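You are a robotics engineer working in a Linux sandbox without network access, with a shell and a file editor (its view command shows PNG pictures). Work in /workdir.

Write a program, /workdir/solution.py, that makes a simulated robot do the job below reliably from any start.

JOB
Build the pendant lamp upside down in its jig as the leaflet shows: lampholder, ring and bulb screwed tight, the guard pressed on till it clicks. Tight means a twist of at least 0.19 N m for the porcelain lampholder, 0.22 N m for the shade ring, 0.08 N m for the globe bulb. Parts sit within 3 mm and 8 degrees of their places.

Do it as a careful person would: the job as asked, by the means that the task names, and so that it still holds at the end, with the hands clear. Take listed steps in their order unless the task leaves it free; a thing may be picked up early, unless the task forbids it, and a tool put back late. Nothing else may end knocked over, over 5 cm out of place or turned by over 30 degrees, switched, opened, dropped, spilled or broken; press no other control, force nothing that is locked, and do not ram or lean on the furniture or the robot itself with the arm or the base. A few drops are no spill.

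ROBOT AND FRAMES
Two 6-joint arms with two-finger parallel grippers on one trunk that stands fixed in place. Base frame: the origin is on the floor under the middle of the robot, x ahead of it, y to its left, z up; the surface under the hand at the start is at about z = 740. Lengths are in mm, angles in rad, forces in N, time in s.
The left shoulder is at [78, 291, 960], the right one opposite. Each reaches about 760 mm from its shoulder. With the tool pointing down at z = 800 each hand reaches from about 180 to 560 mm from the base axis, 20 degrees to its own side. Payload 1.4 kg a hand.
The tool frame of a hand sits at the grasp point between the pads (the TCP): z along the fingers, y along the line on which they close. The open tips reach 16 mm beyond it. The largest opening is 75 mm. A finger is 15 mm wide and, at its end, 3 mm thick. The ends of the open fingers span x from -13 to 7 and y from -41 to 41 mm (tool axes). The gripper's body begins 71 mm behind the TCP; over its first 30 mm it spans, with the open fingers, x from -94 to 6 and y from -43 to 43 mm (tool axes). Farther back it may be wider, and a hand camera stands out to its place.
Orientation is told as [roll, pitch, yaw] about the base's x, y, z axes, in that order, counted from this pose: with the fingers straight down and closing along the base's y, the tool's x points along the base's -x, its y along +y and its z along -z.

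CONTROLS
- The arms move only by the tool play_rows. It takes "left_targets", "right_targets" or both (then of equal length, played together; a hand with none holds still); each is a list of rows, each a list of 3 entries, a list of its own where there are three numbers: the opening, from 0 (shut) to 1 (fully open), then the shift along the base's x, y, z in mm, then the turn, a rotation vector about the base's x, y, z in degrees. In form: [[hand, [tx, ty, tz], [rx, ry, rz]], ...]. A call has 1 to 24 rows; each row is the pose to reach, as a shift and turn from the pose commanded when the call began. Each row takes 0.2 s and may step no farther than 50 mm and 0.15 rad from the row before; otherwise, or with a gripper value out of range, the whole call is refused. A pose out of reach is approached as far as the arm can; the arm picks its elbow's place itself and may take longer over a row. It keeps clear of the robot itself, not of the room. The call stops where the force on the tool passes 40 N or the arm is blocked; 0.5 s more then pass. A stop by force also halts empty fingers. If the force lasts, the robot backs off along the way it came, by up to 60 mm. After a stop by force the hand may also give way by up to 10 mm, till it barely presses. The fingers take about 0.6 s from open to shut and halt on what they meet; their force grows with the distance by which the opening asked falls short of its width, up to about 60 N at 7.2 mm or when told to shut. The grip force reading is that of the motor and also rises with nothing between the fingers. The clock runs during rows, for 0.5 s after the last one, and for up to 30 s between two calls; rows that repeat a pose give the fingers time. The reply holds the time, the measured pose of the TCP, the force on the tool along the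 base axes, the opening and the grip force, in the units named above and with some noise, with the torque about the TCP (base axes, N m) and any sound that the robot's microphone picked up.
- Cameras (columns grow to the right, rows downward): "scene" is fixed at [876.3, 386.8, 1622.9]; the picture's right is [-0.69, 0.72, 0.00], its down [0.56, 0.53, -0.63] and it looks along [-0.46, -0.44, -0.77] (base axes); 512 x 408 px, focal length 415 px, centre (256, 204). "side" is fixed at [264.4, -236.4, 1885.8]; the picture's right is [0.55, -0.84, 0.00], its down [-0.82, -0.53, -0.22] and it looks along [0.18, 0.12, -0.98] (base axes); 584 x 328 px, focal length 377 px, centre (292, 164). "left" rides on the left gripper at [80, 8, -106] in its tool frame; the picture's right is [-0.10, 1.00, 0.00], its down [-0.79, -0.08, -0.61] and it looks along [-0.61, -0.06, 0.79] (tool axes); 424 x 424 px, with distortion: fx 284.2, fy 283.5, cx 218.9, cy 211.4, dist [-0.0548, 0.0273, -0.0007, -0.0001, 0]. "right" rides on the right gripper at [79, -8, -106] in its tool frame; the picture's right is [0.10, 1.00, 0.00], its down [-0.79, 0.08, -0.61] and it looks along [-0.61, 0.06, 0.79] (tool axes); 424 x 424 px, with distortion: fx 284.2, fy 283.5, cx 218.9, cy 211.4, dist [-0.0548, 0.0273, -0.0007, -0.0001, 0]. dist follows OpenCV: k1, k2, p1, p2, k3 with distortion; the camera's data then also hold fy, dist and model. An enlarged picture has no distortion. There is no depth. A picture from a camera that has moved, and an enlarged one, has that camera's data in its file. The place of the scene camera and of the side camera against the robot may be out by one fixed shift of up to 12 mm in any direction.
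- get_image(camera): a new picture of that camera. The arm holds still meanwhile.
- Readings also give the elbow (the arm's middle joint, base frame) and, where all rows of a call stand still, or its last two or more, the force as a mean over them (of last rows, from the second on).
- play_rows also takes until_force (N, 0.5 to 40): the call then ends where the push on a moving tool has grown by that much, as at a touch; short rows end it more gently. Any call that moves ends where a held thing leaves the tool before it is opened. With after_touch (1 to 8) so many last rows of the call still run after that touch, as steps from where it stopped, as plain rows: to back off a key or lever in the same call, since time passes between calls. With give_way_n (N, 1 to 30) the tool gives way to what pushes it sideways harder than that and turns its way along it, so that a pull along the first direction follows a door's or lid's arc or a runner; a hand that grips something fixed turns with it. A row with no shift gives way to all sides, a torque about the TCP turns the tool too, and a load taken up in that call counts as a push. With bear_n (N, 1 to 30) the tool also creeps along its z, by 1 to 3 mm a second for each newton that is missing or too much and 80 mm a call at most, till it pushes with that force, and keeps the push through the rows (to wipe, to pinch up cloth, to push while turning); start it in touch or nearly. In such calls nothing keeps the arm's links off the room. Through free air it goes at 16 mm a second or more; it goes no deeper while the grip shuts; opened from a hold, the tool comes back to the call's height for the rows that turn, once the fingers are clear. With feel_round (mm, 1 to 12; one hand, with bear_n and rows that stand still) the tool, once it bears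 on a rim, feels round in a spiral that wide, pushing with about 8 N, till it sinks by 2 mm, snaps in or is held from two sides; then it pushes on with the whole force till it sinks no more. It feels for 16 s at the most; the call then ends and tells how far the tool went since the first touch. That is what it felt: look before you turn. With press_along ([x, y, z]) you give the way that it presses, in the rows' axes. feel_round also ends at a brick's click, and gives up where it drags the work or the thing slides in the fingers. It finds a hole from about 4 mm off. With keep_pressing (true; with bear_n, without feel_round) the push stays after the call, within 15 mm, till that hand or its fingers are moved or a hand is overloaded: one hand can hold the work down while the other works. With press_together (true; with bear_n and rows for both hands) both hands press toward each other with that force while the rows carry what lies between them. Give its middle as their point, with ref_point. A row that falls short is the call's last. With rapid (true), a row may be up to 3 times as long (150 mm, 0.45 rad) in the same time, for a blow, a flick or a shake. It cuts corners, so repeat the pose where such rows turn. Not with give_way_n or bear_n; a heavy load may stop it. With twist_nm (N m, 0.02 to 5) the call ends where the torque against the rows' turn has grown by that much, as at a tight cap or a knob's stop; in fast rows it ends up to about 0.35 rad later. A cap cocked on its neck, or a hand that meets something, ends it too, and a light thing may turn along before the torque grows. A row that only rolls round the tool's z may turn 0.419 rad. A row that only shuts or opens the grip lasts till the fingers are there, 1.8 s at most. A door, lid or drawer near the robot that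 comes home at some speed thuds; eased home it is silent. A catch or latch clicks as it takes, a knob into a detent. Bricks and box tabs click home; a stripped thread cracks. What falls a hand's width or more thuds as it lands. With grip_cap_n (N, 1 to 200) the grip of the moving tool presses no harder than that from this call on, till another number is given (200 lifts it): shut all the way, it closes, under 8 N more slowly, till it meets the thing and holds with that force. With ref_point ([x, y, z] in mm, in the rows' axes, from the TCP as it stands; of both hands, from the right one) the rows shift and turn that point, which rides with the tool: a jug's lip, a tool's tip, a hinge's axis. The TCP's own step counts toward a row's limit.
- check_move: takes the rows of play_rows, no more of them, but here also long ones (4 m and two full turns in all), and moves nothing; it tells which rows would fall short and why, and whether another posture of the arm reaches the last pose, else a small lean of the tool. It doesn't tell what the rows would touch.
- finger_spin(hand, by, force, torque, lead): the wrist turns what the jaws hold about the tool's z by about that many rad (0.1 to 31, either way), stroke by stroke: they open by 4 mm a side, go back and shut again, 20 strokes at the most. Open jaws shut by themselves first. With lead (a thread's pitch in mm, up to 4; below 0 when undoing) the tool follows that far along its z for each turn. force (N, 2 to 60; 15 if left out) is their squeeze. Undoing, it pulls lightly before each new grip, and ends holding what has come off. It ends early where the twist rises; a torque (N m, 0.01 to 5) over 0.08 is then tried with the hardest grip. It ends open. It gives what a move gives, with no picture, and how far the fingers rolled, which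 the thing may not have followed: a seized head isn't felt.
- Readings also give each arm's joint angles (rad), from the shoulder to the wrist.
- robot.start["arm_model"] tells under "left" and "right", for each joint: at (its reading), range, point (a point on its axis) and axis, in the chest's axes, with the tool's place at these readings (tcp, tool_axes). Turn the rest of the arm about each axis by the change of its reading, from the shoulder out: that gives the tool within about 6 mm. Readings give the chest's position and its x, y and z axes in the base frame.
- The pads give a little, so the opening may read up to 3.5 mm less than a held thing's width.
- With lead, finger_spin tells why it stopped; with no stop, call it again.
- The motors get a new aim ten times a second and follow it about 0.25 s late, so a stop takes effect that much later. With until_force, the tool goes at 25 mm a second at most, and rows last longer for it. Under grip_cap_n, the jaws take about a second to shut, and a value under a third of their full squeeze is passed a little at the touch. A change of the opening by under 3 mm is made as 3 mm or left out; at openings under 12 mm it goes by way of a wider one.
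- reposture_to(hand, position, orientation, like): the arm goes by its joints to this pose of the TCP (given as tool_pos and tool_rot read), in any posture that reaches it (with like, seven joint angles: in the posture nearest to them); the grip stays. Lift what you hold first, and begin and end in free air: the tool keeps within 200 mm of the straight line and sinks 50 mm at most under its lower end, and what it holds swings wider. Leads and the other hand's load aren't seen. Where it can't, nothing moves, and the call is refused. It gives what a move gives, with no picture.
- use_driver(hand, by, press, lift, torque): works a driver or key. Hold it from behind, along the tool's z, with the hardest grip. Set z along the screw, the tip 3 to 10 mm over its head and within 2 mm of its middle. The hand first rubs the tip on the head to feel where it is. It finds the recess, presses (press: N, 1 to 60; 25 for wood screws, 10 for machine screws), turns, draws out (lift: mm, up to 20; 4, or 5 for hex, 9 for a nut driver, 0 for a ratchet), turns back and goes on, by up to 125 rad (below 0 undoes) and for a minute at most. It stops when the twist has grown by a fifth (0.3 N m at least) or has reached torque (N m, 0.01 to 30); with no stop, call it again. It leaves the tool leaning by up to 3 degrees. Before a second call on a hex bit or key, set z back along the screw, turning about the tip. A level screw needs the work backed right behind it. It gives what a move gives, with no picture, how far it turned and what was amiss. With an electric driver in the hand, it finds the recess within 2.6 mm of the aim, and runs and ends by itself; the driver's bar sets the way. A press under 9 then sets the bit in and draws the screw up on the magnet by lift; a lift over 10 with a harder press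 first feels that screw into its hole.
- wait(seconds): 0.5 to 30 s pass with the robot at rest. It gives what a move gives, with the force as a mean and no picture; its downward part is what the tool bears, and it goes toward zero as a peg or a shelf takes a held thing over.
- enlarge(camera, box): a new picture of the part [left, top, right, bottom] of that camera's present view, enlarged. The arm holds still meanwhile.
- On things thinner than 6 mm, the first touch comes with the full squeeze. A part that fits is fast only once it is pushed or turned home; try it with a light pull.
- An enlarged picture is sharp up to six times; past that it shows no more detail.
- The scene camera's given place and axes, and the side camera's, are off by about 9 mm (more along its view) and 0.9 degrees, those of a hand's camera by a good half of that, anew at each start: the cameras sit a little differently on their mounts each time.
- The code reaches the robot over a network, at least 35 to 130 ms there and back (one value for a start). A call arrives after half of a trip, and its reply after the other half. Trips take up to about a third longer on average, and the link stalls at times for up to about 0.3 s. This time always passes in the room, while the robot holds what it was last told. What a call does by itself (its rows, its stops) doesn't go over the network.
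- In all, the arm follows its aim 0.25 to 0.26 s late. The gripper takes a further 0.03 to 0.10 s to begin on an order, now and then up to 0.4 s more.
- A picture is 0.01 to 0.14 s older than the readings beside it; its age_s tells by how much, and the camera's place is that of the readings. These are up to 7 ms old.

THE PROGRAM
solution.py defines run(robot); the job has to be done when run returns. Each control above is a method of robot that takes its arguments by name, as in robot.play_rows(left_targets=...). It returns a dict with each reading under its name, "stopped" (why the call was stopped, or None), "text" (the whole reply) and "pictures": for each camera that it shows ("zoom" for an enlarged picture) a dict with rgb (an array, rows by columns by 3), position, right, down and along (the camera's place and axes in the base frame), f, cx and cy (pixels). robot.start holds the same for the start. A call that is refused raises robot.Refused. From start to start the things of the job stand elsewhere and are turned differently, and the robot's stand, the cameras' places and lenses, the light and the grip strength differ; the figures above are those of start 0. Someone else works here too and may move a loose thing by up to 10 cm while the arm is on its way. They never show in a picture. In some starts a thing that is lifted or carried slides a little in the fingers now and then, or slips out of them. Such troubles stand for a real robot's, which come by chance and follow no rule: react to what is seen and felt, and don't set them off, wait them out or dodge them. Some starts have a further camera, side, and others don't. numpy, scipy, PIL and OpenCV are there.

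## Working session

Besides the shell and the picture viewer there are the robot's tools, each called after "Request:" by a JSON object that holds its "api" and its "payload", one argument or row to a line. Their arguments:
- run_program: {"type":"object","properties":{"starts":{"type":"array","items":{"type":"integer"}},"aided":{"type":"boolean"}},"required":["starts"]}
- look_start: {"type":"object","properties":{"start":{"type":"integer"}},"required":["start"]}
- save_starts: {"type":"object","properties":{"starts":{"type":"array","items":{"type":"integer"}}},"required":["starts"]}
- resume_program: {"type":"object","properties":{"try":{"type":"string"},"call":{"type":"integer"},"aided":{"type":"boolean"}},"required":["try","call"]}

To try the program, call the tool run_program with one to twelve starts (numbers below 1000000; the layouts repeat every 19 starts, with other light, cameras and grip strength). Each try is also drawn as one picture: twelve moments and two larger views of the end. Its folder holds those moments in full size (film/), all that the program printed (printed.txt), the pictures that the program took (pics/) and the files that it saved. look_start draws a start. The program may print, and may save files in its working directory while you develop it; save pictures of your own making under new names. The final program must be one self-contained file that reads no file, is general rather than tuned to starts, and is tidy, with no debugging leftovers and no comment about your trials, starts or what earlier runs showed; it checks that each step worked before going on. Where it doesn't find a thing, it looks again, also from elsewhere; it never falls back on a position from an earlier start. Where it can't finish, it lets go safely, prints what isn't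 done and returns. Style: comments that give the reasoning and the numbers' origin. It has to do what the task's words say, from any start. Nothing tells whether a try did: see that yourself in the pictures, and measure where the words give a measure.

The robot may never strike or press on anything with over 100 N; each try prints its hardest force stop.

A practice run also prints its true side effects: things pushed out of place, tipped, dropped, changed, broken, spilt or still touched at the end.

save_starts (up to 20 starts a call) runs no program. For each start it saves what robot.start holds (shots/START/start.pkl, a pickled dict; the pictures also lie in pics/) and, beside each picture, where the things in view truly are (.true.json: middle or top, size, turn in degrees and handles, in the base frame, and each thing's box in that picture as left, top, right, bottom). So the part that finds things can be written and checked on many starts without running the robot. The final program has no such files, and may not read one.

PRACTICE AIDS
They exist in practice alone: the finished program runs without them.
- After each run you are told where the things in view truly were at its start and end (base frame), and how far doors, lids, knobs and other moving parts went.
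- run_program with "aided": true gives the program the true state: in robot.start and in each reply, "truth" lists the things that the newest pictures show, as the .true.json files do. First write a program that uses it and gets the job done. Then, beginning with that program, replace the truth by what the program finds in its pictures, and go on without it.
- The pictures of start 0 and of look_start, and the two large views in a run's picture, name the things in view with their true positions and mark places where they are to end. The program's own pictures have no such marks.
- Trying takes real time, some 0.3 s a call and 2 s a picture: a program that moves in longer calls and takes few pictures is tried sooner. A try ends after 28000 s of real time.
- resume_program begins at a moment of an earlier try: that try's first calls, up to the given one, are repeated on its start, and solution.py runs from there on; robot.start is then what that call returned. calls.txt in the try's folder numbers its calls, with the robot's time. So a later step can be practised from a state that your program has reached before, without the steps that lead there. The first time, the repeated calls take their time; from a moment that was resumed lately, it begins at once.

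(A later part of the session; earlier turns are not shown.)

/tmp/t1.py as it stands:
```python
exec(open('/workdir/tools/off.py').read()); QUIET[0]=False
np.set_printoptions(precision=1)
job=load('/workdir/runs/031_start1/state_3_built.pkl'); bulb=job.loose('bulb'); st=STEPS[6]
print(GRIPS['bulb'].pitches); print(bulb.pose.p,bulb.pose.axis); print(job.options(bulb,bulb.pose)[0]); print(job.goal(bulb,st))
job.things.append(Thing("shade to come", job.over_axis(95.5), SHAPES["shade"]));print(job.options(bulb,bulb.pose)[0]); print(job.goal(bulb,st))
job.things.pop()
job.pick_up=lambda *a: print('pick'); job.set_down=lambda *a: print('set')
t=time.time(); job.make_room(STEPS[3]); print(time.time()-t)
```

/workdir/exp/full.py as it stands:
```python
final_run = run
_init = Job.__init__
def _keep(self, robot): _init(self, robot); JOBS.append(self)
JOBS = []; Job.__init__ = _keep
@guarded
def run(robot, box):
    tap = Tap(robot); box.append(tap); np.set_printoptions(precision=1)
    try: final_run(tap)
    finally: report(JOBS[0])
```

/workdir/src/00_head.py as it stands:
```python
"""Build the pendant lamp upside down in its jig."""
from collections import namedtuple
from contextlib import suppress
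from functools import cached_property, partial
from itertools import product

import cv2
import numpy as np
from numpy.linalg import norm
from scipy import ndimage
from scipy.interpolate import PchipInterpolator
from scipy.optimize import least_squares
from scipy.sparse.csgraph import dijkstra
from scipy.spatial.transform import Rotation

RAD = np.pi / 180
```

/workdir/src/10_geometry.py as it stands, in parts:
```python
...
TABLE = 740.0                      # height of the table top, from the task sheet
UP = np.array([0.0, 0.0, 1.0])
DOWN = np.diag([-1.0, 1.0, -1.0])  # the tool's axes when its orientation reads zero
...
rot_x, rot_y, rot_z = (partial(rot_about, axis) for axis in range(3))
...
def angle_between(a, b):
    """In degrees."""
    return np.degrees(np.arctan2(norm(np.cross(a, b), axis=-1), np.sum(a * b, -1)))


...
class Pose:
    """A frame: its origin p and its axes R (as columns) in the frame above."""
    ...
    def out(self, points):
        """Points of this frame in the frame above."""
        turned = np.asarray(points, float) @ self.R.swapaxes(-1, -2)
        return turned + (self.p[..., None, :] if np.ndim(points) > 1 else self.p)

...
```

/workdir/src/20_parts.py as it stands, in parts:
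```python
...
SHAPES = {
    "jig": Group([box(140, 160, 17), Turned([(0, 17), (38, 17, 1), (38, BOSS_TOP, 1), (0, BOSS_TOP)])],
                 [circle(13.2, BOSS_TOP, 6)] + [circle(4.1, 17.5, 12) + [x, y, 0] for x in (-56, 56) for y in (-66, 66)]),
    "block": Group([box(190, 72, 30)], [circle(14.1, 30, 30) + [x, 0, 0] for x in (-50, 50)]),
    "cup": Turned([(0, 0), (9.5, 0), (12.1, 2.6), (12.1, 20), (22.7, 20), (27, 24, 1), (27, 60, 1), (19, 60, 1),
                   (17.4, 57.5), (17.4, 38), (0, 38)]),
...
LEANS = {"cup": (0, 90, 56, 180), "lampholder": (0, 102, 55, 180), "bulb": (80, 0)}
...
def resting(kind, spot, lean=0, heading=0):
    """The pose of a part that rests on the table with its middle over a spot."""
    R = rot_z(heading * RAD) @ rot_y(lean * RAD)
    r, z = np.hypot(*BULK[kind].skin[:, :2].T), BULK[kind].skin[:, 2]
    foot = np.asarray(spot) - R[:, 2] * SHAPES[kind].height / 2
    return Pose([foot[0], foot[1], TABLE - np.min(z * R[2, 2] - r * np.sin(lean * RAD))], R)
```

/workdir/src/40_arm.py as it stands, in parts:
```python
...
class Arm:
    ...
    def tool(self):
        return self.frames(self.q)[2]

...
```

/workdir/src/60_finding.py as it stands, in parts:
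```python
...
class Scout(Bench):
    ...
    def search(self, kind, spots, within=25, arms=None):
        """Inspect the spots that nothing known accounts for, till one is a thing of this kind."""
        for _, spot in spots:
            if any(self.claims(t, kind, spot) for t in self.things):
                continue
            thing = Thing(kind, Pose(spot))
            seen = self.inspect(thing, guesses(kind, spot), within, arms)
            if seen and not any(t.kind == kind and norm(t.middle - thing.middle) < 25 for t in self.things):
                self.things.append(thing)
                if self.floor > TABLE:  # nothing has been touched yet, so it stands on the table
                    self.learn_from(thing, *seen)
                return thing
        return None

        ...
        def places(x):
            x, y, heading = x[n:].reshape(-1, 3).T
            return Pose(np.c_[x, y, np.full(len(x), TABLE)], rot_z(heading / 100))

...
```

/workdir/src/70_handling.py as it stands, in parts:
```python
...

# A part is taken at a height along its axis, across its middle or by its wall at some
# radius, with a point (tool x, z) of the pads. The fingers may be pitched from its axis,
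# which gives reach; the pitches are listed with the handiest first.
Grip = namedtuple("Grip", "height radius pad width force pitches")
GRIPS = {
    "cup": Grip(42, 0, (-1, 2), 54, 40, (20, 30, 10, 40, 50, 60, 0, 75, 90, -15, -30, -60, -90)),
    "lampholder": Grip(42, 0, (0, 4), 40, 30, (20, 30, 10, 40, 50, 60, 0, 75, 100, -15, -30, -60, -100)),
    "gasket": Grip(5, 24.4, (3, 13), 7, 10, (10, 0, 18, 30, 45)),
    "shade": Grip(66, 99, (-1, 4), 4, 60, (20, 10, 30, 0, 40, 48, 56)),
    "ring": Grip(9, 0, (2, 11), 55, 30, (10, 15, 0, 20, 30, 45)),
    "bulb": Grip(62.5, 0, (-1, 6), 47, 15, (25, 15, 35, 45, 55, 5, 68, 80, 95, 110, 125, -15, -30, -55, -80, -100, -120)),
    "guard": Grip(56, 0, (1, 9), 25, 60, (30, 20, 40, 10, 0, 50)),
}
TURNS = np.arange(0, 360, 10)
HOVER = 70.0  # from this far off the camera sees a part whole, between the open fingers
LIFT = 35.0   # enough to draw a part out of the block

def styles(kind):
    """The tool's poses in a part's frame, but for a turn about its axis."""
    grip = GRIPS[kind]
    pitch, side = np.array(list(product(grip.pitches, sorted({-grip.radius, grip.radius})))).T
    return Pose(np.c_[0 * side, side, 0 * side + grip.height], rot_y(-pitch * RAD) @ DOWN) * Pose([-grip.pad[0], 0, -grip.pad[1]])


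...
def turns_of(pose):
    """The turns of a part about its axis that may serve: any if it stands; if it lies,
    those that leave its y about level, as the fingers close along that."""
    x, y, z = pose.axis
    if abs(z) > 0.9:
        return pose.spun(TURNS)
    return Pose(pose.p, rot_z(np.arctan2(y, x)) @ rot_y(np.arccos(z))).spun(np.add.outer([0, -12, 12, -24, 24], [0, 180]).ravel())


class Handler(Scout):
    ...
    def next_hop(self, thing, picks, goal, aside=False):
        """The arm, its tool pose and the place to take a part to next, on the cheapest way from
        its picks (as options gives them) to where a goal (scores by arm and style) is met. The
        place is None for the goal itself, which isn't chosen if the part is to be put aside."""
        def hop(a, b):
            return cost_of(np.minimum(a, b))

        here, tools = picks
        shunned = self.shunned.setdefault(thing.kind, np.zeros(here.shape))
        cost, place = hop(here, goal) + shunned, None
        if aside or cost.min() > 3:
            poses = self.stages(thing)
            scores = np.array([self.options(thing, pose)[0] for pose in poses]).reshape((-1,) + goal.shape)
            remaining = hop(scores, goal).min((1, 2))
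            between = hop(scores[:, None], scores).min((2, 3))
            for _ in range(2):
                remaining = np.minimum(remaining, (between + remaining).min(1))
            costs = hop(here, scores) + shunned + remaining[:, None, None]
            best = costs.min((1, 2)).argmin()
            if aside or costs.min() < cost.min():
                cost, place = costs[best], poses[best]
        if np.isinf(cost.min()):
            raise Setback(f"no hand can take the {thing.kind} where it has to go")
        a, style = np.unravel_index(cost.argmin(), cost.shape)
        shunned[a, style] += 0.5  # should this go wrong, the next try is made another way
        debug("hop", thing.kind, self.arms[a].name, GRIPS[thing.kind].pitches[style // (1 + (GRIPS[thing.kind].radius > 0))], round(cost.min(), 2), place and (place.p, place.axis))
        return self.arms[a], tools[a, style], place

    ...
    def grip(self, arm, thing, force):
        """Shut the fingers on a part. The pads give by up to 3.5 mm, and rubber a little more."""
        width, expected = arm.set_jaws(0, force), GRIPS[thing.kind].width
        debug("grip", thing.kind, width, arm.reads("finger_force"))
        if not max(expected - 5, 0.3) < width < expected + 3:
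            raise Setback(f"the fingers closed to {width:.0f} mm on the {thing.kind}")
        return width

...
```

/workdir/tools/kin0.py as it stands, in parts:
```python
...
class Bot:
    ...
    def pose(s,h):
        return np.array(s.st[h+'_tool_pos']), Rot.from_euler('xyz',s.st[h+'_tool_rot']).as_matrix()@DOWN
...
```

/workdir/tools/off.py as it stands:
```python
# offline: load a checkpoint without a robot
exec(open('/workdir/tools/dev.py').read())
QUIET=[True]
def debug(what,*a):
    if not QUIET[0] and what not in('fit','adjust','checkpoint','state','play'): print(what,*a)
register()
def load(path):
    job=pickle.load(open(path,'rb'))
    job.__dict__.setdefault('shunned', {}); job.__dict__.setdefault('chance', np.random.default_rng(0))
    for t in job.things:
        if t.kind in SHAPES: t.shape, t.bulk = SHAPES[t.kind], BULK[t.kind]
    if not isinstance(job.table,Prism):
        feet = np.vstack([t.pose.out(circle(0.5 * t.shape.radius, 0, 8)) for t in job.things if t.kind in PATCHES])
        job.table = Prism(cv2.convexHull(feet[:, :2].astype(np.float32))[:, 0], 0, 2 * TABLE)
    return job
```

View /workdir/runs/031_start1/film.png

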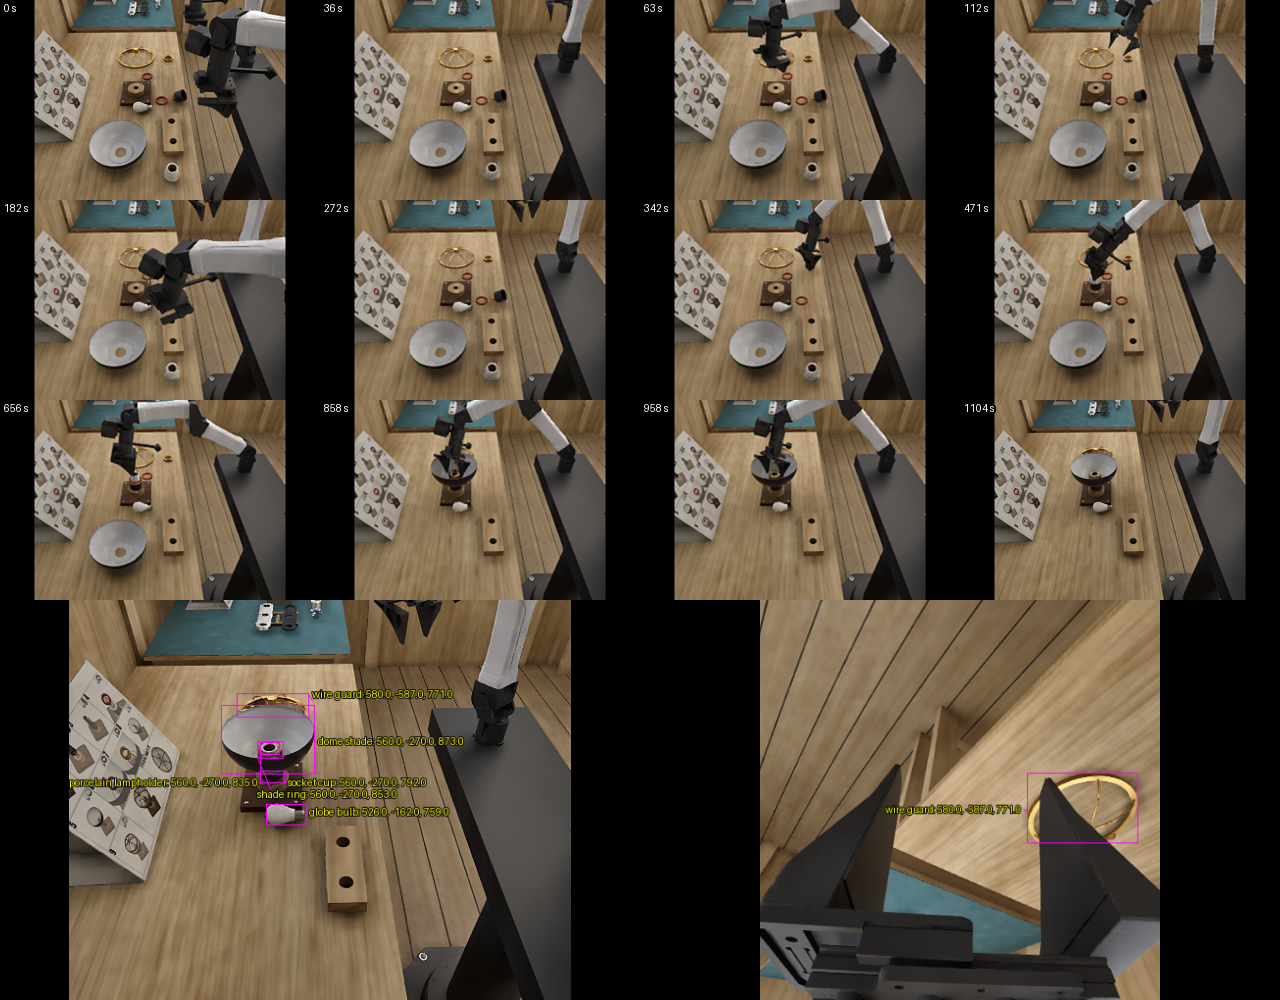

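```bash
cd /workdir && python3 - <<'EOF'
s=open('src/70_handling.py').read()
a=s.index("# A part is taken at a height"); b=s.index("TURNS = np.arange")
s=s[:a]+'''# A part is taken at a height along its axis, across its middle or by its wall at some
# radius, with a point (tool x, z) of the pads; a second point, nearer the tips, is for
# cramped places. The fingers may be pitched from its axis, which gives reach. The pitches
# are listed with the handiest first; the large ones are for a part that lies.
Grip = namedtuple("Grip", "height radius pads width force pitches")
GRIPS = {
    "cup": Grip(42, 0, ((-1, 2), (0, 10)), 54, 40, (20, 30, 10, 40, 50, 60, 75, 90, 115, -15, -30, -60, -90, -115)),
    "lampholder": Grip(42, 0, ((0, 4), (0, 11)), 40, 30, (20, 30, 10, 40, 50, 60, 75, 100, 125, -15, -30, -60, -100, -125)),
    "gasket": Grip(5, 24.4, ((3, 13),), 7, 10, (10, 0, 18, 30, 45)),
    "shade": Grip(66, 99, ((-1, 4),), 4, 60, (20, 10, 30, 0, 40, 48, 56)),
    "ring": Grip(9, 0, ((2, 11),), 55, 30, (10, 15, 0, 20, 30, 45)),
    "bulb": Grip(62.5, 0, ((-1, 4), (0, 11)), 47, 15, (25, 35, 15, 45, 55, 68, 80, 95, 110, 125, -30, -55, -80, -100, -120)),
    "guard": Grip(56, 0, ((1, 9),), 25, 60, (30, 20, 40, 10, 0, 50)),
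}
'''+s[b:]
s=s.replace('''    pitch, side = np.array(list(product(grip.pitches, sorted({-grip.radius, grip.radius})))).T
    return Pose(np.c_[0 * side, side, 0 * side + grip.height], rot_y(-pitch * RAD) @ DOWN) * Pose([-grip.pad[0], 0, -grip.pad[1]])
''','''    tools = [Pose([0, side, grip.height], rot_y(-pitch * RAD) @ DOWN) * Pose([-x, 0, -z])
             for (x, z), pitch, side in product(grip.pads, grip.pitches, sorted({-grip.radius, grip.radius}))]
    return Pose([tool.p for tool in tools], [tool.R for tool in tools])
''')
s=s.replace("def styles(kind):","@cache\ndef styles(kind):")
s=s.replace("GRIPS[thing.kind].pitches[style // (1 + (GRIPS[thing.kind].radius > 0))], round(cost.min(), 2)","divmod(int(style) // (1 + (GRIPS[thing.kind].radius > 0)), len(GRIPS[thing.kind].pitches))[0], GRIPS[thing.kind].pitches[style // (1 + (GRIPS[thing.kind].radius > 0)) % len(GRIPS[thing.kind].pitches)], round(cost.min(), 2)")
open('src/70_handling.py','w').write(s)
s=open('src/00_head.py').read()
s=s.replace("import cached_property","import cache, cached_property")
open('src/00_head.py','w').write(s)
s=open('src/20_parts.py').read()
s+='''

def settled(kind, pose):
    """A measured pose, set right if it is close to one in which the part rests on the table."""
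    x, y, z = pose.axis
    for lean in LEANS.get(kind, (0,)):
        rest = resting(kind, pose.out(UP * SHAPES[kind].height / 2), lean, np.degrees(np.arctan2(y, x)))
        if angle_between(rest.axis, pose.axis) < 4 and norm(rest.p - pose.p) < 5:
            return rest
    return pose
'''
s=s.replace("    x, y, z = pose.axis\n    for lean","    x, y, _ = pose.axis\n    for lean")
open('src/20_parts.py','w').write(s)
s=open('src/60_finding.py').read()
s=s.replace('''                if self.floor > TABLE:  # nothing''','''                if kind not in ("jig", "block"):
                    thing.pose = settled(kind, thing.pose)
                if self.floor > TABLE:  # nothing''')
open('src/60_finding.py','w').write(s)
EOF
sed -i "s/^print(GRIPS/bulb.pose=settled('bulb',bulb.pose); print(GRIPS/" /tmp/t1.py; python3 /tmp/t1.py | tail -12; tools/build.sh exp/full.py
cat > tools/sum.sh <<'EOF'
#!/bin/bash
# short digest of runs: sum.sh 032
cd /workdir; for r in $(ls -d runs/$1* | sort -V); do echo "== $r: $(grep -c SEATED $r/dbg.txt) seated; hops $(grep -c '^hop' $r/dbg.txt)"; grep -h 'SETBACK\|Traceback\|Error\|^   !' $r/dbg.txt | grep -v 'torque grew.*heard: None\|stopped: None | heard: snap' | cut -c1-${2:-170} | uniq -c | head -${3:-12}; done
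EOF
chmod +x tools/sum.sh
```

```text
[[-1.5 -1.1 -2.  -0.6 -0.6 -0.6 -0.6 -0.6 -0.6 -0.6 -1.6 -0.9 -0.6 -0.5 -0.4 -1.5 -1.1 -2.  -0.7 -0.6 -0.6 -0.6 -0.6 -0.6  0.7 -1.6 -0.9 -0.6 -0.5 -0.4]
 [-1.9 -1.6 -2.2 -1.3 -0.9 -0.6 -0.6  0.1  0.   0.1 -2.  -1.5 -1.7 -1.9 -2.1 -1.9 -1.6 -2.2 -1.3 -1.  -0.6 -0.6  1.   1.   1.  -2.  -1.5 -1.6 -1.9 -2.1]]
[[ 0.   0.   0.   0.   0.   0.   0.   0.   0.   0.   0.   0.   0.   0.   0.   0.   0.   0.   0.   0.   0.   0.   0.   0.   0.   0.   0.   0.   0.   0. ]
 [ 1.   1.  -0.6  1.   1.   0.   0.   0.   0.   0.   0.   0.   0.   0.   0.   1.   1.  -0.6  1.   1.   0.   0.   0.   0.   0.   0.   0.   0.   0.   0. ]]
[[-1.5 -1.1 -2.  -0.6 -0.6 -0.6 -0.6 -0.6 -0.6 -0.6 -1.6 -0.9 -0.6 -0.5 -0.4 -1.5 -1.1 -2.  -0.7 -0.6 -0.6 -0.6 -0.6 -0.6 -0.  -1.6 -0.9 -0.6 -0.5 -0.4]
 [-1.9 -1.6 -2.2 -1.3 -0.9 -0.6 -0.6 -3.5 -2.5 -2.2 -2.  -1.5 -1.7 -1.9 -2.1 -1.9 -1.6 -2.2 -1.3 -1.  -0.6 -0.6 -1.9 -1.1 -0.  -2.  -1.5 -1.6 -1.9 -2.1]]
[[ 0.   0.   0.   0.   0.   0.   0.   0.   0.   0.   0.   0.   0.   0.   0.   0.   0.   0.   0.   0.   0.   0.   0.   0.   0.   0.   0.   0.   0.   0. ]
 [ 1.   1.  -0.6  1.   1.   0.   0.   0.   0.   0.   0.   0.   0.   0.   0.   1.   1.  -0.6  1.   1.   0.   0.   0.   0.   0.   0.   0.   0.   0.   0. ]]
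hop bulb right 1 95 2.44 (array([ 363.5, -390.3,  753. ]), array([0.1, 1. , 0.2]))
pick
set
2.3636093139648438
```

Request:
{"api": "run_program", "payload": {
  "starts": [0,1,2,3,4,5,6,7]
}}

```text
start 0: the program ran to its end; ended at 1504 s after 819 calls; force stops 0; side effects: none; picture: runs/032_start0/film.png
truly, at the start (base frame, mm): socket cup middle [639.0, -94.0, 770.0], turned 78.0 degrees; shade gasket middle [409.0, -232.0, 744.0], turned 119.0 degrees; dome shade middle [618.0, 181.0, 777.0], turned 174.0 degrees; shade gasket middle [363.0, -524.0, 744.0], turned -69.0 degrees; porcelain lampholder middle [445.0, 287.0, 769.0], turned 33.0 degrees; shade ring middle [354.0, -641.0, 747.0], turned -98.0 degrees; globe bulb middle [464.0, -32.0, 759.0], turned 37.0 degrees; wire guard middle [533.0, -555.0, 771.0], turned -175.0 degrees; parts block middle [355.0, 30.0, 755.0], turned -90.0 degrees
truly, at the end (base frame, mm): socket cup middle [510.0, -220.0, 792.0], turned 26.0 degrees; shade gasket middle [416.0, -184.0, 753.0], turned -136.0 degrees; dome shade middle [618.0, 181.0, 777.0], turned 174.0 degrees; shade gasket middle [363.0, -524.0, 744.0], turned -69.0 degrees; porcelain lampholder middle [510.0, -220.0, 835.0], turned -97.0 degrees; shade ring middle [354.0, -641.0, 747.0], turned -98.0 degrees; globe bulb middle [464.0, -32.0, 759.0], turned 37.0 degrees; wire guard middle [533.0, -555.0, 771.0], turned -175.0 degrees; oak floor sample middle [350.0, 820.0, 748.0], turned -98.0 degrees
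truly, parts that move: brown mailer right inner wall turns from 90 (shut) to 0 (open) degrees: 0 at the start, 0 to 0 on the way, 0 at the end
Setback: the gasket has slipped out of the fingers.
Setback: the gasket isn't to be seen.
Setback: the gasket isn't to be seen.
Setback: the gasket isn't to be seen.
Setback: the gasket isn't to be seen.
Setback: the gasket isn't to be seen.
Setback: the gasket isn't to be seen.
Giving up: the gasket couldn't be fitted. Not done: gasket, shade, gasket, ring, bulb, guard

start 1: the program ran to its end; ended at 1410 s after 817 calls; force stops 0; side effects: none; picture: runs/032_start1/film.png
truly, at the start (base frame, mm): socket cup middle [365.0, -221.0, 766.0], turned 130.0 degrees; shade gasket middle [512.0, -408.0, 744.0], turned -77.0 degrees; dome shade middle [602.0, 58.0, 777.0], turned 12.0 degrees; shade gasket middle [441.0, -219.0, 744.0], turned 62.0 degrees; porcelain lampholder middle [417.0, 157.0, 769.0], turned 41.0 degrees; shade ring middle [394.0, -568.0, 747.0], turned -100.0 degrees; globe bulb middle [526.0, -162.0, 759.0], turned 136.0 degrees; wire guard middle [580.0, -587.0, 771.0], turned -170.0 degrees; parts block middle [405.0, -20.0, 755.0], turned -90.0 degrees
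truly, at the end (base frame, mm): socket cup middle [560.0, -270.0, 792.0], turned -35.0 degrees; shade gasket middle [561.0, -270.0, 860.0], turned -84.0 degrees; dome shade middle [560.0, -271.0, 873.0], turned 9.0 degrees; shade gasket middle [560.0, -270.0, 831.0], turned 55.0 degrees; porcelain lampholder middle [560.0, -270.0, 835.0], turned -132.0 degrees; shade ring middle [394.0, -568.0, 747.0], turned -100.0 degrees; globe bulb middle [374.0, -306.0, 759.0], turned -135.0 degrees; wire guard middle [580.0, -587.0, 771.0], turned -170.0 degrees
truly, parts that move: brown mailer right inner wall turns from 90 (shut) to 0 (open) degrees: 0 at the start, 0 to 0 on the way, 0 at the end; brown mailer right wall top turns from 90 (shut) to 0 (open) degrees: 0 at the start, 0 to 0 on the way, 0 at the end
Setback: the gasket isn't on its seat.
Setback: the gasket isn't to be seen.
Setback: the gasket isn't to be seen.
Setback: the gasket isn't to be seen.
Setback: the gasket isn't to be seen.
Setback: the gasket isn't to be seen.
Setback: the gasket isn't to be seen.
Giving up: the gasket couldn't be fitted. Not done: gasket, ring, bulb, guard

start 2: the program ran to its end; ended at 410 s after 147 calls; force stops 0; side effects: none; picture: runs/032_start2/film.png
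truly, at the start (base frame, mm): socket cup middle [653.0, -22.0, 767.0], turned -48.0 degrees; shade gasket middle [311.0, -275.0, 744.0], turned -132.0 degrees; dome shade middle [632.0, -273.0, 777.0], turned 164.0 degrees; shade gasket middle [213.0, -396.0, 744.0], turned -102.0 degrees; porcelain lampholder middle [681.0, 33.0, 769.0], turned -160.0 degrees; shade ring middle [60.0, -581.0, 747.0], turned -145.0 degrees; globe bulb middle [395.0, -309.0, 759.0], turned 50.0 degrees; wire guard middle [272.0, -645.0, 771.0], turned -127.0 degrees; parts block middle [500.0, -110.0, 755.0], turned -133.0 degrees
truly, at the end (base frame, mm): socket cup middle [653.0, -22.0, 767.0], turned -48.0 degrees; shade gasket middle [311.0, -275.0, 744.0], turned -132.0 degrees; dome shade middle [647.0, -360.0, 777.0], turned 164.0 degrees; shade gasket middle [213.0, -396.0, 744.0], turned -102.0 degrees; porcelain lampholder middle [681.0, 33.0, 769.0], turned -160.0 degrees; shade ring middle [60.0, -581.0, 747.0], turned -145.0 degrees; globe bulb middle [395.0, -309.0, 759.0], turned 50.0 degrees; wire guard middle [272.0, -645.0, 771.0], turned -127.0 degrees
Setback: no hand can take the cup where it has to go.
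Setback: no hand can take the cup where it has to go.
Setback: no hand can take the cup where it has to go.
Setback: no hand can take the cup where it has to go.
Setback: no hand can take the cup where it has to go.
Setback: no hand can take the cup where it has to go.
Setback: no hand can take the cup where it has to go.
Giving up: the cup couldn't be fitted. Not done: cup, lampholder, gasket, shade, gasket, ring, bulb, guard

start 3: the program ran to its end; ended at 1503 s after 656 calls; force stops 0; side effects: none; picture: runs/032_start3/film.png
truly, at the start (base frame, mm): socket cup middle [406.0, -269.0, 767.0], turned 9.0 degrees; shade gasket middle [490.0, -384.0, 744.0], turned 46.0 degrees; dome shade middle [652.0, 38.0, 777.0], turned -85.0 degrees; shade gasket middle [382.0, -182.0, 744.0], turned -74.0 degrees; porcelain lampholder middle [465.0, 210.0, 769.0], turned -125.0 degrees; shade ring middle [383.0, -561.0, 747.0], turned -110.0 degrees; globe bulb middle [541.0, -125.0, 759.0], turned 83.0 degrees; wire guard middle [564.0, -568.0, 771.0], turned -1.0 degrees; parts block middle [405.0, -20.0, 755.0], turned -90.0 degrees
truly, at the end (base frame, mm): socket cup middle [560.0, -270.0, 792.0], turned 86.0 degrees; shade gasket middle [560.0, -270.0, 842.0], turned 44.0 degrees; dome shade middle [560.0, -271.0, 873.0], turned -115.0 degrees; shade gasket middle [560.0, -270.0, 831.0], turned -76.0 degrees; porcelain lampholder middle [560.0, -270.0, 835.0], turned 73.0 degrees; shade ring middle [560.0, -270.0, 853.0], turned -112.0 degrees; globe bulb middle [560.0, -270.0, 883.0], turned 31.0 degrees; wire guard middle [560.0, -271.0, 934.0], turned 0.0 degrees
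Setback: the cup has shifted too far in the fingers.
The lamp is built.

start 4: the program ran to its end; ended at 1381 s after 607 calls; force stops 0; side effects: none; picture: runs/032_start4/film.png
truly, at the start (base frame, mm): socket cup middle [430.0, -299.0, 770.0], turned 46.0 degrees; shade gasket middle [660.0, -181.0, 744.0], turned 22.0 degrees; dome shade middle [600.0, -7.0, 777.0], turned 7.0 degrees; shade gasket middle [547.0, -388.0, 744.0], turned 55.0 degrees; porcelain lampholder middle [388.0, 274.0, 769.0], turned 16.0 degrees; shade ring middle [415.0, -627.0, 747.0], turned -102.0 degrees; globe bulb middle [452.0, -209.0, 759.0], turned -161.0 degrees; wire guard middle [617.0, -574.0, 771.0], turned -73.0 degrees; parts block middle [405.0, -20.0, 755.0], turned -90.0 degrees
truly, at the end (base frame, mm): socket cup middle [560.0, -270.0, 792.0], turned 24.0 degrees; shade gasket middle [559.0, -270.0, 831.0], turned 1.0 degrees; dome shade middle [559.0, -271.0, 873.0], turned 1.0 degrees; shade gasket middle [560.0, -270.0, 842.0], turned 57.0 degrees; porcelain lampholder middle [560.0, -270.0, 835.0], turned -138.0 degrees; shade ring middle [560.0, -270.0, 853.0], turned -111.0 degrees; globe bulb middle [772.0, -28.0, 759.0], turned 80.0 degrees; wire guard middle [617.0, -574.0, 771.0], turned -73.0 degrees; oak floor sample middle [400.0, 770.0, 748.0], turned -98.0 degrees
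truly, parts that move: brown mailer right inner wall turns from 90 (shut) to 0 (open) degrees: 0 at the start, 0 to 0 on the way, 0 at the end; brown mailer right lid wing turns from 90 (shut) to 0 (open) degrees: 0 at the start, 0 to 0 on the way, 0 at the end; brown mailer right back ear turns from 90 (shut) to 0 (open) degrees: 0 at the start, 0 to 0 on the way, 0 at the end; brown mailer right outer wall turns from 90 (shut) to 0 (open) degrees: 0 at the start, 0 to 0 on the way, 0 at the end; brown mailer right front ear turns from 90 (shut) to 0 (open) degrees: -0 at the start, -0 to -0 on the way, -0 at the end; brown mailer lid turns from 90 (shut) to 0 (open) degrees: -0 at the start, -0 to -0 on the way, -0 at the end
Setback: the lampholder can't be lifted.
Setback: the gasket isn't on its seat.
Setback: the gasket isn't on its seat.
Setback: the right arm was held up on its way.
Setback: no hand can take the bulb where it has to go.
Setback: no hand can take the bulb where it has to go.
Setback: no hand can take the bulb where it has to go.
Setback: no hand can take the bulb where it has to go.
Setback: no hand can take the bulb where it has to go.
Setback: no hand can take the bulb where it has to go.
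Giving up: the bulb couldn't be fitted. Not done: bulb, guard

start 5: the program ran to its end; ended at 778 s after 349 calls; force stops 0; side effects: none; picture: runs/032_start5/film.png
truly, at the start (base frame, mm): socket cup middle [590.0, -250.0, 770.0], turned 7.0 degrees; shade gasket middle [373.0, -439.0, 744.0], turned 101.0 degrees; dome shade middle [759.0, -89.0, 777.0], turned 21.0 degrees; shade gasket middle [223.0, -389.0, 744.0], turned -168.0 degrees; porcelain lampholder middle [645.0, 88.0, 769.0], turned 18.0 degrees; shade ring middle [305.0, -331.0, 747.0], turned -55.0 degrees; globe bulb middle [399.0, -155.0, 759.0], turned 74.0 degrees; wire guard middle [268.0, -628.0, 771.0], turned -126.0 degrees; parts block middle [520.0, -53.0, 755.0], turned -135.0 degrees
truly, at the end (base frame, mm): socket cup middle [453.0, -340.0, 792.0], turned -19.0 degrees; shade gasket middle [453.0, -340.0, 831.0], turned -117.0 degrees; dome shade middle [759.0, -89.0, 777.0], turned 21.0 degrees; shade gasket middle [223.0, -389.0, 744.0], turned -168.0 degrees; porcelain lampholder middle [453.0, -340.0, 835.0], turned -1.0 degrees; shade ring middle [284.0, -468.0, 747.0], turned -55.0 degrees; globe bulb middle [399.0, -155.0, 759.0], turned 74.0 degrees; wire guard middle [268.0, -628.0, 771.0], turned -126.0 degrees
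Setback: the gasket isn't where it was.
Setback: no hand can take the shade where it has to go.
Setback: no hand can take the shade where it has to go.
Setback: no hand can take the shade where it has to go.
Setback: no hand can take the shade where it has to go.
Setback: no hand can take the shade where it has to go.
Setback: no hand can take the shade where it has to go.
Setback: no hand can take the shade where it has to go.
Giving up: the shade couldn't be fitted. Not done: shade, gasket, ring, bulb, guard

start 6: the program ran to its end; ended at 728 s after 317 calls; force stops 0; side effects: none; picture: runs/032_start6/film.png
truly, at the start (base frame, mm): socket cup middle [392.0, -250.0, 770.0], turned -166.0 degrees; shade gasket middle [487.0, -326.0, 744.0], turned 122.0 degrees; dome shade middle [606.0, 247.0, 777.0], turned -175.0 degrees; shade gasket middle [377.0, -365.0, 744.0], turned -93.0 degrees; porcelain lampholder middle [531.0, 53.0, 769.0], turned 131.0 degrees; shade ring middle [578.0, -340.0, 747.0], turned -108.0 degrees; globe bulb middle [471.0, -88.0, 760.0], turned 53.0 degrees; wire guard middle [629.0, -542.0, 771.0], turned 162.0 degrees; parts block middle [405.0, 80.0, 755.0], turned -90.0 degrees
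truly, at the end (base frame, mm): socket cup middle [560.0, -170.0, 792.0], turned -154.0 degrees; shade gasket middle [487.0, -326.0, 744.0], turned 122.0 degrees; dome shade middle [606.0, 247.0, 777.0], turned -175.0 degrees; shade gasket middle [559.0, -170.0, 831.0], turned -95.0 degrees; porcelain lampholder middle [560.0, -170.0, 835.0], turned 111.0 degrees; shade ring middle [578.0, -340.0, 747.0], turned -108.0 degrees; globe bulb middle [391.0, -181.0, 759.0], turned 6.0 degrees; wire guard middle [629.0, -542.0, 771.0], turned 162.0 degrees
Setback: no hand can take the shade where it has to go.
Setback: no hand can take the shade where it has to go.
Setback: no hand can take the shade where it has to go.
Setback: no hand can take the shade where it has to go.
Setback: no hand can take the shade where it has to go.
Setback: no hand can take the shade where it has to go.
Setback: no hand can take the shade where it has to go.
Giving up: the shade couldn't be fitted. Not done: shade, gasket, ring, bulb, guard

start 7: the program ran to its end; ended at 1192 s after 518 calls; force stops 0; side effects: none; picture: runs/032_start7/film.png
truly, at the start (base frame, mm): socket cup middle [494.0, -301.0, 770.0], turned 46.0 degrees; shade gasket middle [356.0, -171.0, 744.0], turned 31.0 degrees; dome shade middle [713.0, -199.0, 777.0], turned 22.0 degrees; shade gasket middle [266.0, -307.0, 744.0], turned 6.0 degrees; porcelain lampholder middle [627.0, -17.0, 769.0], turned -26.0 degrees; shade ring middle [61.0, -494.0, 747.0], turned -97.0 degrees; globe bulb middle [537.0, -441.0, 759.0], turned -82.0 degrees; wire guard middle [250.0, -594.0, 771.0], turned -155.0 degrees; parts block middle [484.0, -88.0, 755.0], turned -135.0 degrees
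truly, at the end (base frame, mm): socket cup middle [417.0, -375.0, 792.0], turned 40.0 degrees; shade gasket middle [417.0, -375.0, 842.0], turned 43.0 degrees; dome shade middle [417.0, -375.0, 873.0], turned -18.0 degrees; shade gasket middle [417.0, -375.0, 831.0], turned -170.0 degrees; porcelain lampholder middle [417.0, -375.0, 835.0], turned -48.0 degrees; shade ring middle [417.0, -375.0, 853.0], turned 149.0 degrees; globe bulb middle [537.0, -441.0, 759.0], turned -82.0 degrees; wire guard middle [250.0, -594.0, 771.0], turned -155.0 degrees; lamp leaflet middle [589.0, -664.0, 873.0], turned -136.0 degrees
Setback: the fingers closed to 0 mm on the gasket.
Setback: the gasket has slipped out of the fingers.
Setback: no hand can take the bulb where it has to go.
Setback: no hand can take the bulb where it has to go.
Setback: no hand can take the bulb where it has to go.
Setback: no hand can take the bulb where it has to go.
Setback: no hand can take the bulb where it has to go.
Setback: no hand can take the bulb where it has to go.
Setback: no hand can take the bulb where it has to go.
Setback: no hand can take the bulb where it has to go.
Setback: no hand can take the bulb where it has to go.
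Setback: no hand can take the bulb where it has to go.
Giving up: the bulb couldn't be fitted. Not done: bulb, guard
```

```bash
cd /workdir; tools/sum.sh 032
```

```text
== runs/032_start0: 2 seated; hops 3
      1    ! right stopped: stopped in row 6 (right hand): the held thing left the tool; the commanded pose is now the measured one | heard: None F [-3.6 -0.6 -1.1] M [-0. -0.  0
      1 SETBACK the gasket has slipped out of the fingers
      6 SETBACK the gasket isn't to be seen
== runs/032_start1: 4 seated; hops 6
      1 SETBACK the gasket isn't on its seat
      6 SETBACK the gasket isn't to be seen
== runs/032_start2: 0 seated; hops 0
      7 SETBACK no hand can take the cup where it has to go
== runs/032_start3: 8 seated; hops 11
      1 SETBACK the cup has shifted too far in the fingers
== runs/032_start4: 6 seated; hops 9
      1    ! right stopped: stopped in row 6 (right hand): the held thing left the tool; the commanded pose is now the measured one | heard: None F [ 1.7  1.9 -1.2] M [ 0. -0.  0
      1 SETBACK the lampholder can't be lifted
      2 SETBACK the gasket isn't on its seat
      1    ! right stopped: stopped in row 7 (right hand): the held thing left the tool; the commanded pose is now the measured one | heard: thud F [ 0.  -0.4  0.3] M [0.  0.  0.
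      1 SETBACK the right arm was held up on its way
      6 SETBACK no hand can take the bulb where it has to go
== runs/032_start5: 3 seated; hops 5
      1 SETBACK the gasket isn't where it was
      7 SETBACK no hand can take the shade where it has to go
== runs/032_start6: 3 seated; hops 4
      7 SETBACK no hand can take the shade where it has to go
== runs/032_start7: 6 seated; hops 9
      1 SETBACK the fingers closed to 0 mm on the gasket
      1    ! right stopped: stopped in row 3 (right hand): the held thing left the tool; the commanded pose is now the measured one | heard: None F [-0.1  0.7  0. ] M [ 0.  0. -0
      1 SETBACK the gasket has slipped out of the fingers
     10 SETBACK no hand can take the bulb where it has to go
```

```bash
cd /workdir; for r in 0 4 7; do echo == $r; grep -B7 -A1 'held thing left' runs/032_start$r/dbg.txt | cut -c1-170; done; python3 - <<'EOF'
import pickle, numpy as np
np.set_printoptions(precision=1, suppress=True, linewidth=200)
for s in (0,4,7):
    log = pickle.load(open(f'runs/032_start{s}/log.pkl','rb'))
    for i,(n,k,r) in enumerate(log):
        if r.get('stopped') and 'held thing' in r['stopped']:
            a='right' if 'right' in r['stopped'] else 'left'
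            for n2,k2,r2 in log[i-4:i+2]:
                if n2=='play_rows': print(s,i,r2['t'],len(k2.get(a+'_targets',[])),np.array(r2[a+'_tool_pos']),r2[a+'_width'],r2[a+'_finger_force'],r2.get('heard'))
            print()
EOF
```

```text
== 0
hop gasket right 0 18 1.46 None
fit#47 right gasket 1.0 478 [ 404.2 -232.7  740.4] [-0.1  0.5 57.3]
fit#48 right gasket 1.0 441 [ 404.4 -234.2  739.9] [-0.1  0.5 57.3]
grip gasket 5.6 12.7
fit#49 right gasket 0.99 390 [ 402.6 -231.6  770.9] [ 2.2  1.7 57.2]
hold gasket [ 6.8 24.  13.8] [ 3.1 24.4 13.1] [ 2.2  1.2 57.2]
bring 0.9 3
   ! right stopped: stopped in row 6 (right hand): the held thing left the tool; the commanded pose is now the measured one | heard: None F [-3.6 -0.6 -1.1] M [-0. -0.  0
SETBACK the gasket has slipped out of the fingers
== 4
fit#37 right cup 0.98 386 [ 556.2 -262.   762.4] [-0.   0.1 57.3]
SEATED cup [0.2 2.1 0.4] [-0.   0.1 57.3]
CHECKPOINT 1_built after call 146
hop lampholder right 0 60 1.64 None
fit#38 right lampholder 0.85 292 [376.1 281.  742.2] [ 0.1 -0.6 57.3]
fit#39 right lampholder 0.82 268 [373.9 282.7 742.9] [ 0.4 -1.3 57.3]
grip lampholder 39.1 27.5
   ! right stopped: stopped in row 6 (right hand): the held thing left the tool; the commanded pose is now the measured one | heard: None F [ 1.7  1.9 -1.2] M [ 0. -0.  0
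SETBACK the lampholder can't be lifted
--
hop bulb right 1 80 2.74 (array([ 489.5, -435.8,  753. ]), array([-0.6, -0.7,  0.2]))
fit#98 right bulb 0.84 203 [ 432.7 -241.4  747.1] [20.6 52.3 11.4]
fit#99 right bulb 0.82 206 [ 432.9 -242.   747.8] [20.6 52.2 11.7]
grip bulb 45.1 16.4
fit#100 right bulb 0.77 178 [ 433.2 -241.7  782.6] [20.3 52.5 10.9]
hold bulb [0.3 0.3 9.4] [0.5 0.2 9.6] [ 0.8  0.4 57.3]
bring 0.6746837528119115 8
   ! right stopped: stopped in row 7 (right hand): the held thing left the tool; the commanded pose is now the measured one | heard: thud F [ 0.  -0.4  0.3] M [0.  0.  0.
SETBACK the right arm was held up on its way
== 7
grip gasket 0.0 4.1
SETBACK the fingers closed to 0 mm on the gasket
fit#53 right gasket 0.99 378 [ 255.1 -309.8  740.5] [ 0.  -0.2 57.3]
hop gasket right 0 10 1.29 None
fit#54 right gasket 0.99 486 [ 256.  -308.9  740.8] [ 0.3  0.5 57.3]
fit#55 right gasket 1.0 456 [ 255.6 -309.5  740.6] [ 0.3  0.5 57.3]
grip gasket 6.2 12.7
   ! right stopped: stopped in row 3 (right hand): the held thing left the tool; the commanded pose is now the measured one | heard: None F [-0.1  0.7  0. ] M [ 0.  0. -0
SETBACK the gasket has slipped out of the fingers
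0 253 612.3 3 [ 387.8 -238.6  762.9] 23.6 0.0 None
0 253 614.7 4 [ 387.1 -238.8  762.8] 5.6 12.7 None
0 253 616.7 7 [ 387.1 -239.1  795.6] 5.6 12.6 None
0 253 619.3 12 [ 434.7 -218.8  911.1] 0.0 40.5 None
0 253 620.8 4 [ 434.7 -218.7  911.2] 22.0 0.1 None

4 155 366.1 4 [386.6 270.7 810.5] 55.9 0.2 None
4 155 367.5 4 [386.2 276.7 802.3] 55.9 0.1 None
4 155 368.8 3 [385.9 280.  794.6] 55.9 0.0 None
4 155 370.8 4 [386.2 280.8 795.2] 39.1 27.5 None
4 155 372.7 7 [387.2 279.  827. ] 26.2 0.1 None
4 155 374.7 7 [386.3 279.8 859.3] 0.0 43.1 None

4 502 1114.5 3 [ 458.1 -184.5  772.8] 63.2 0.1 None
4 502 1117.5 4 [ 459.2 -184.1  772.5] 45.1 16.4 None
4 502 1119.5 7 [ 459.1 -184.2  806.4] 45.1 15.7 None
4 502 1132.3 18 [461.6 -73.6 976.9] 27.8 0.0 thud
4 502 1134.3 7 [ 461.4  -73.7 1010.3] 0.0 23.9 None

7 270 671.6 4 [ 289.9 -305.1  781.5] 22.0 0.0 None
7 270 673.0 4 [ 288.6 -305.8  772. ] 22.0 0.1 None
7 270 674.3 3 [ 288.1 -307.   763.6] 22.0 0.1 None
7 270 676.7 4 [ 287.9 -306.7  763.7] 6.2 12.7 None
7 270 678.3 7 [ 288.1 -306.9  780.3] 0.0 30.3 None
7 270 679.9 4 [ 288.1 -306.7  780.3] 22.0 0.0 None
```

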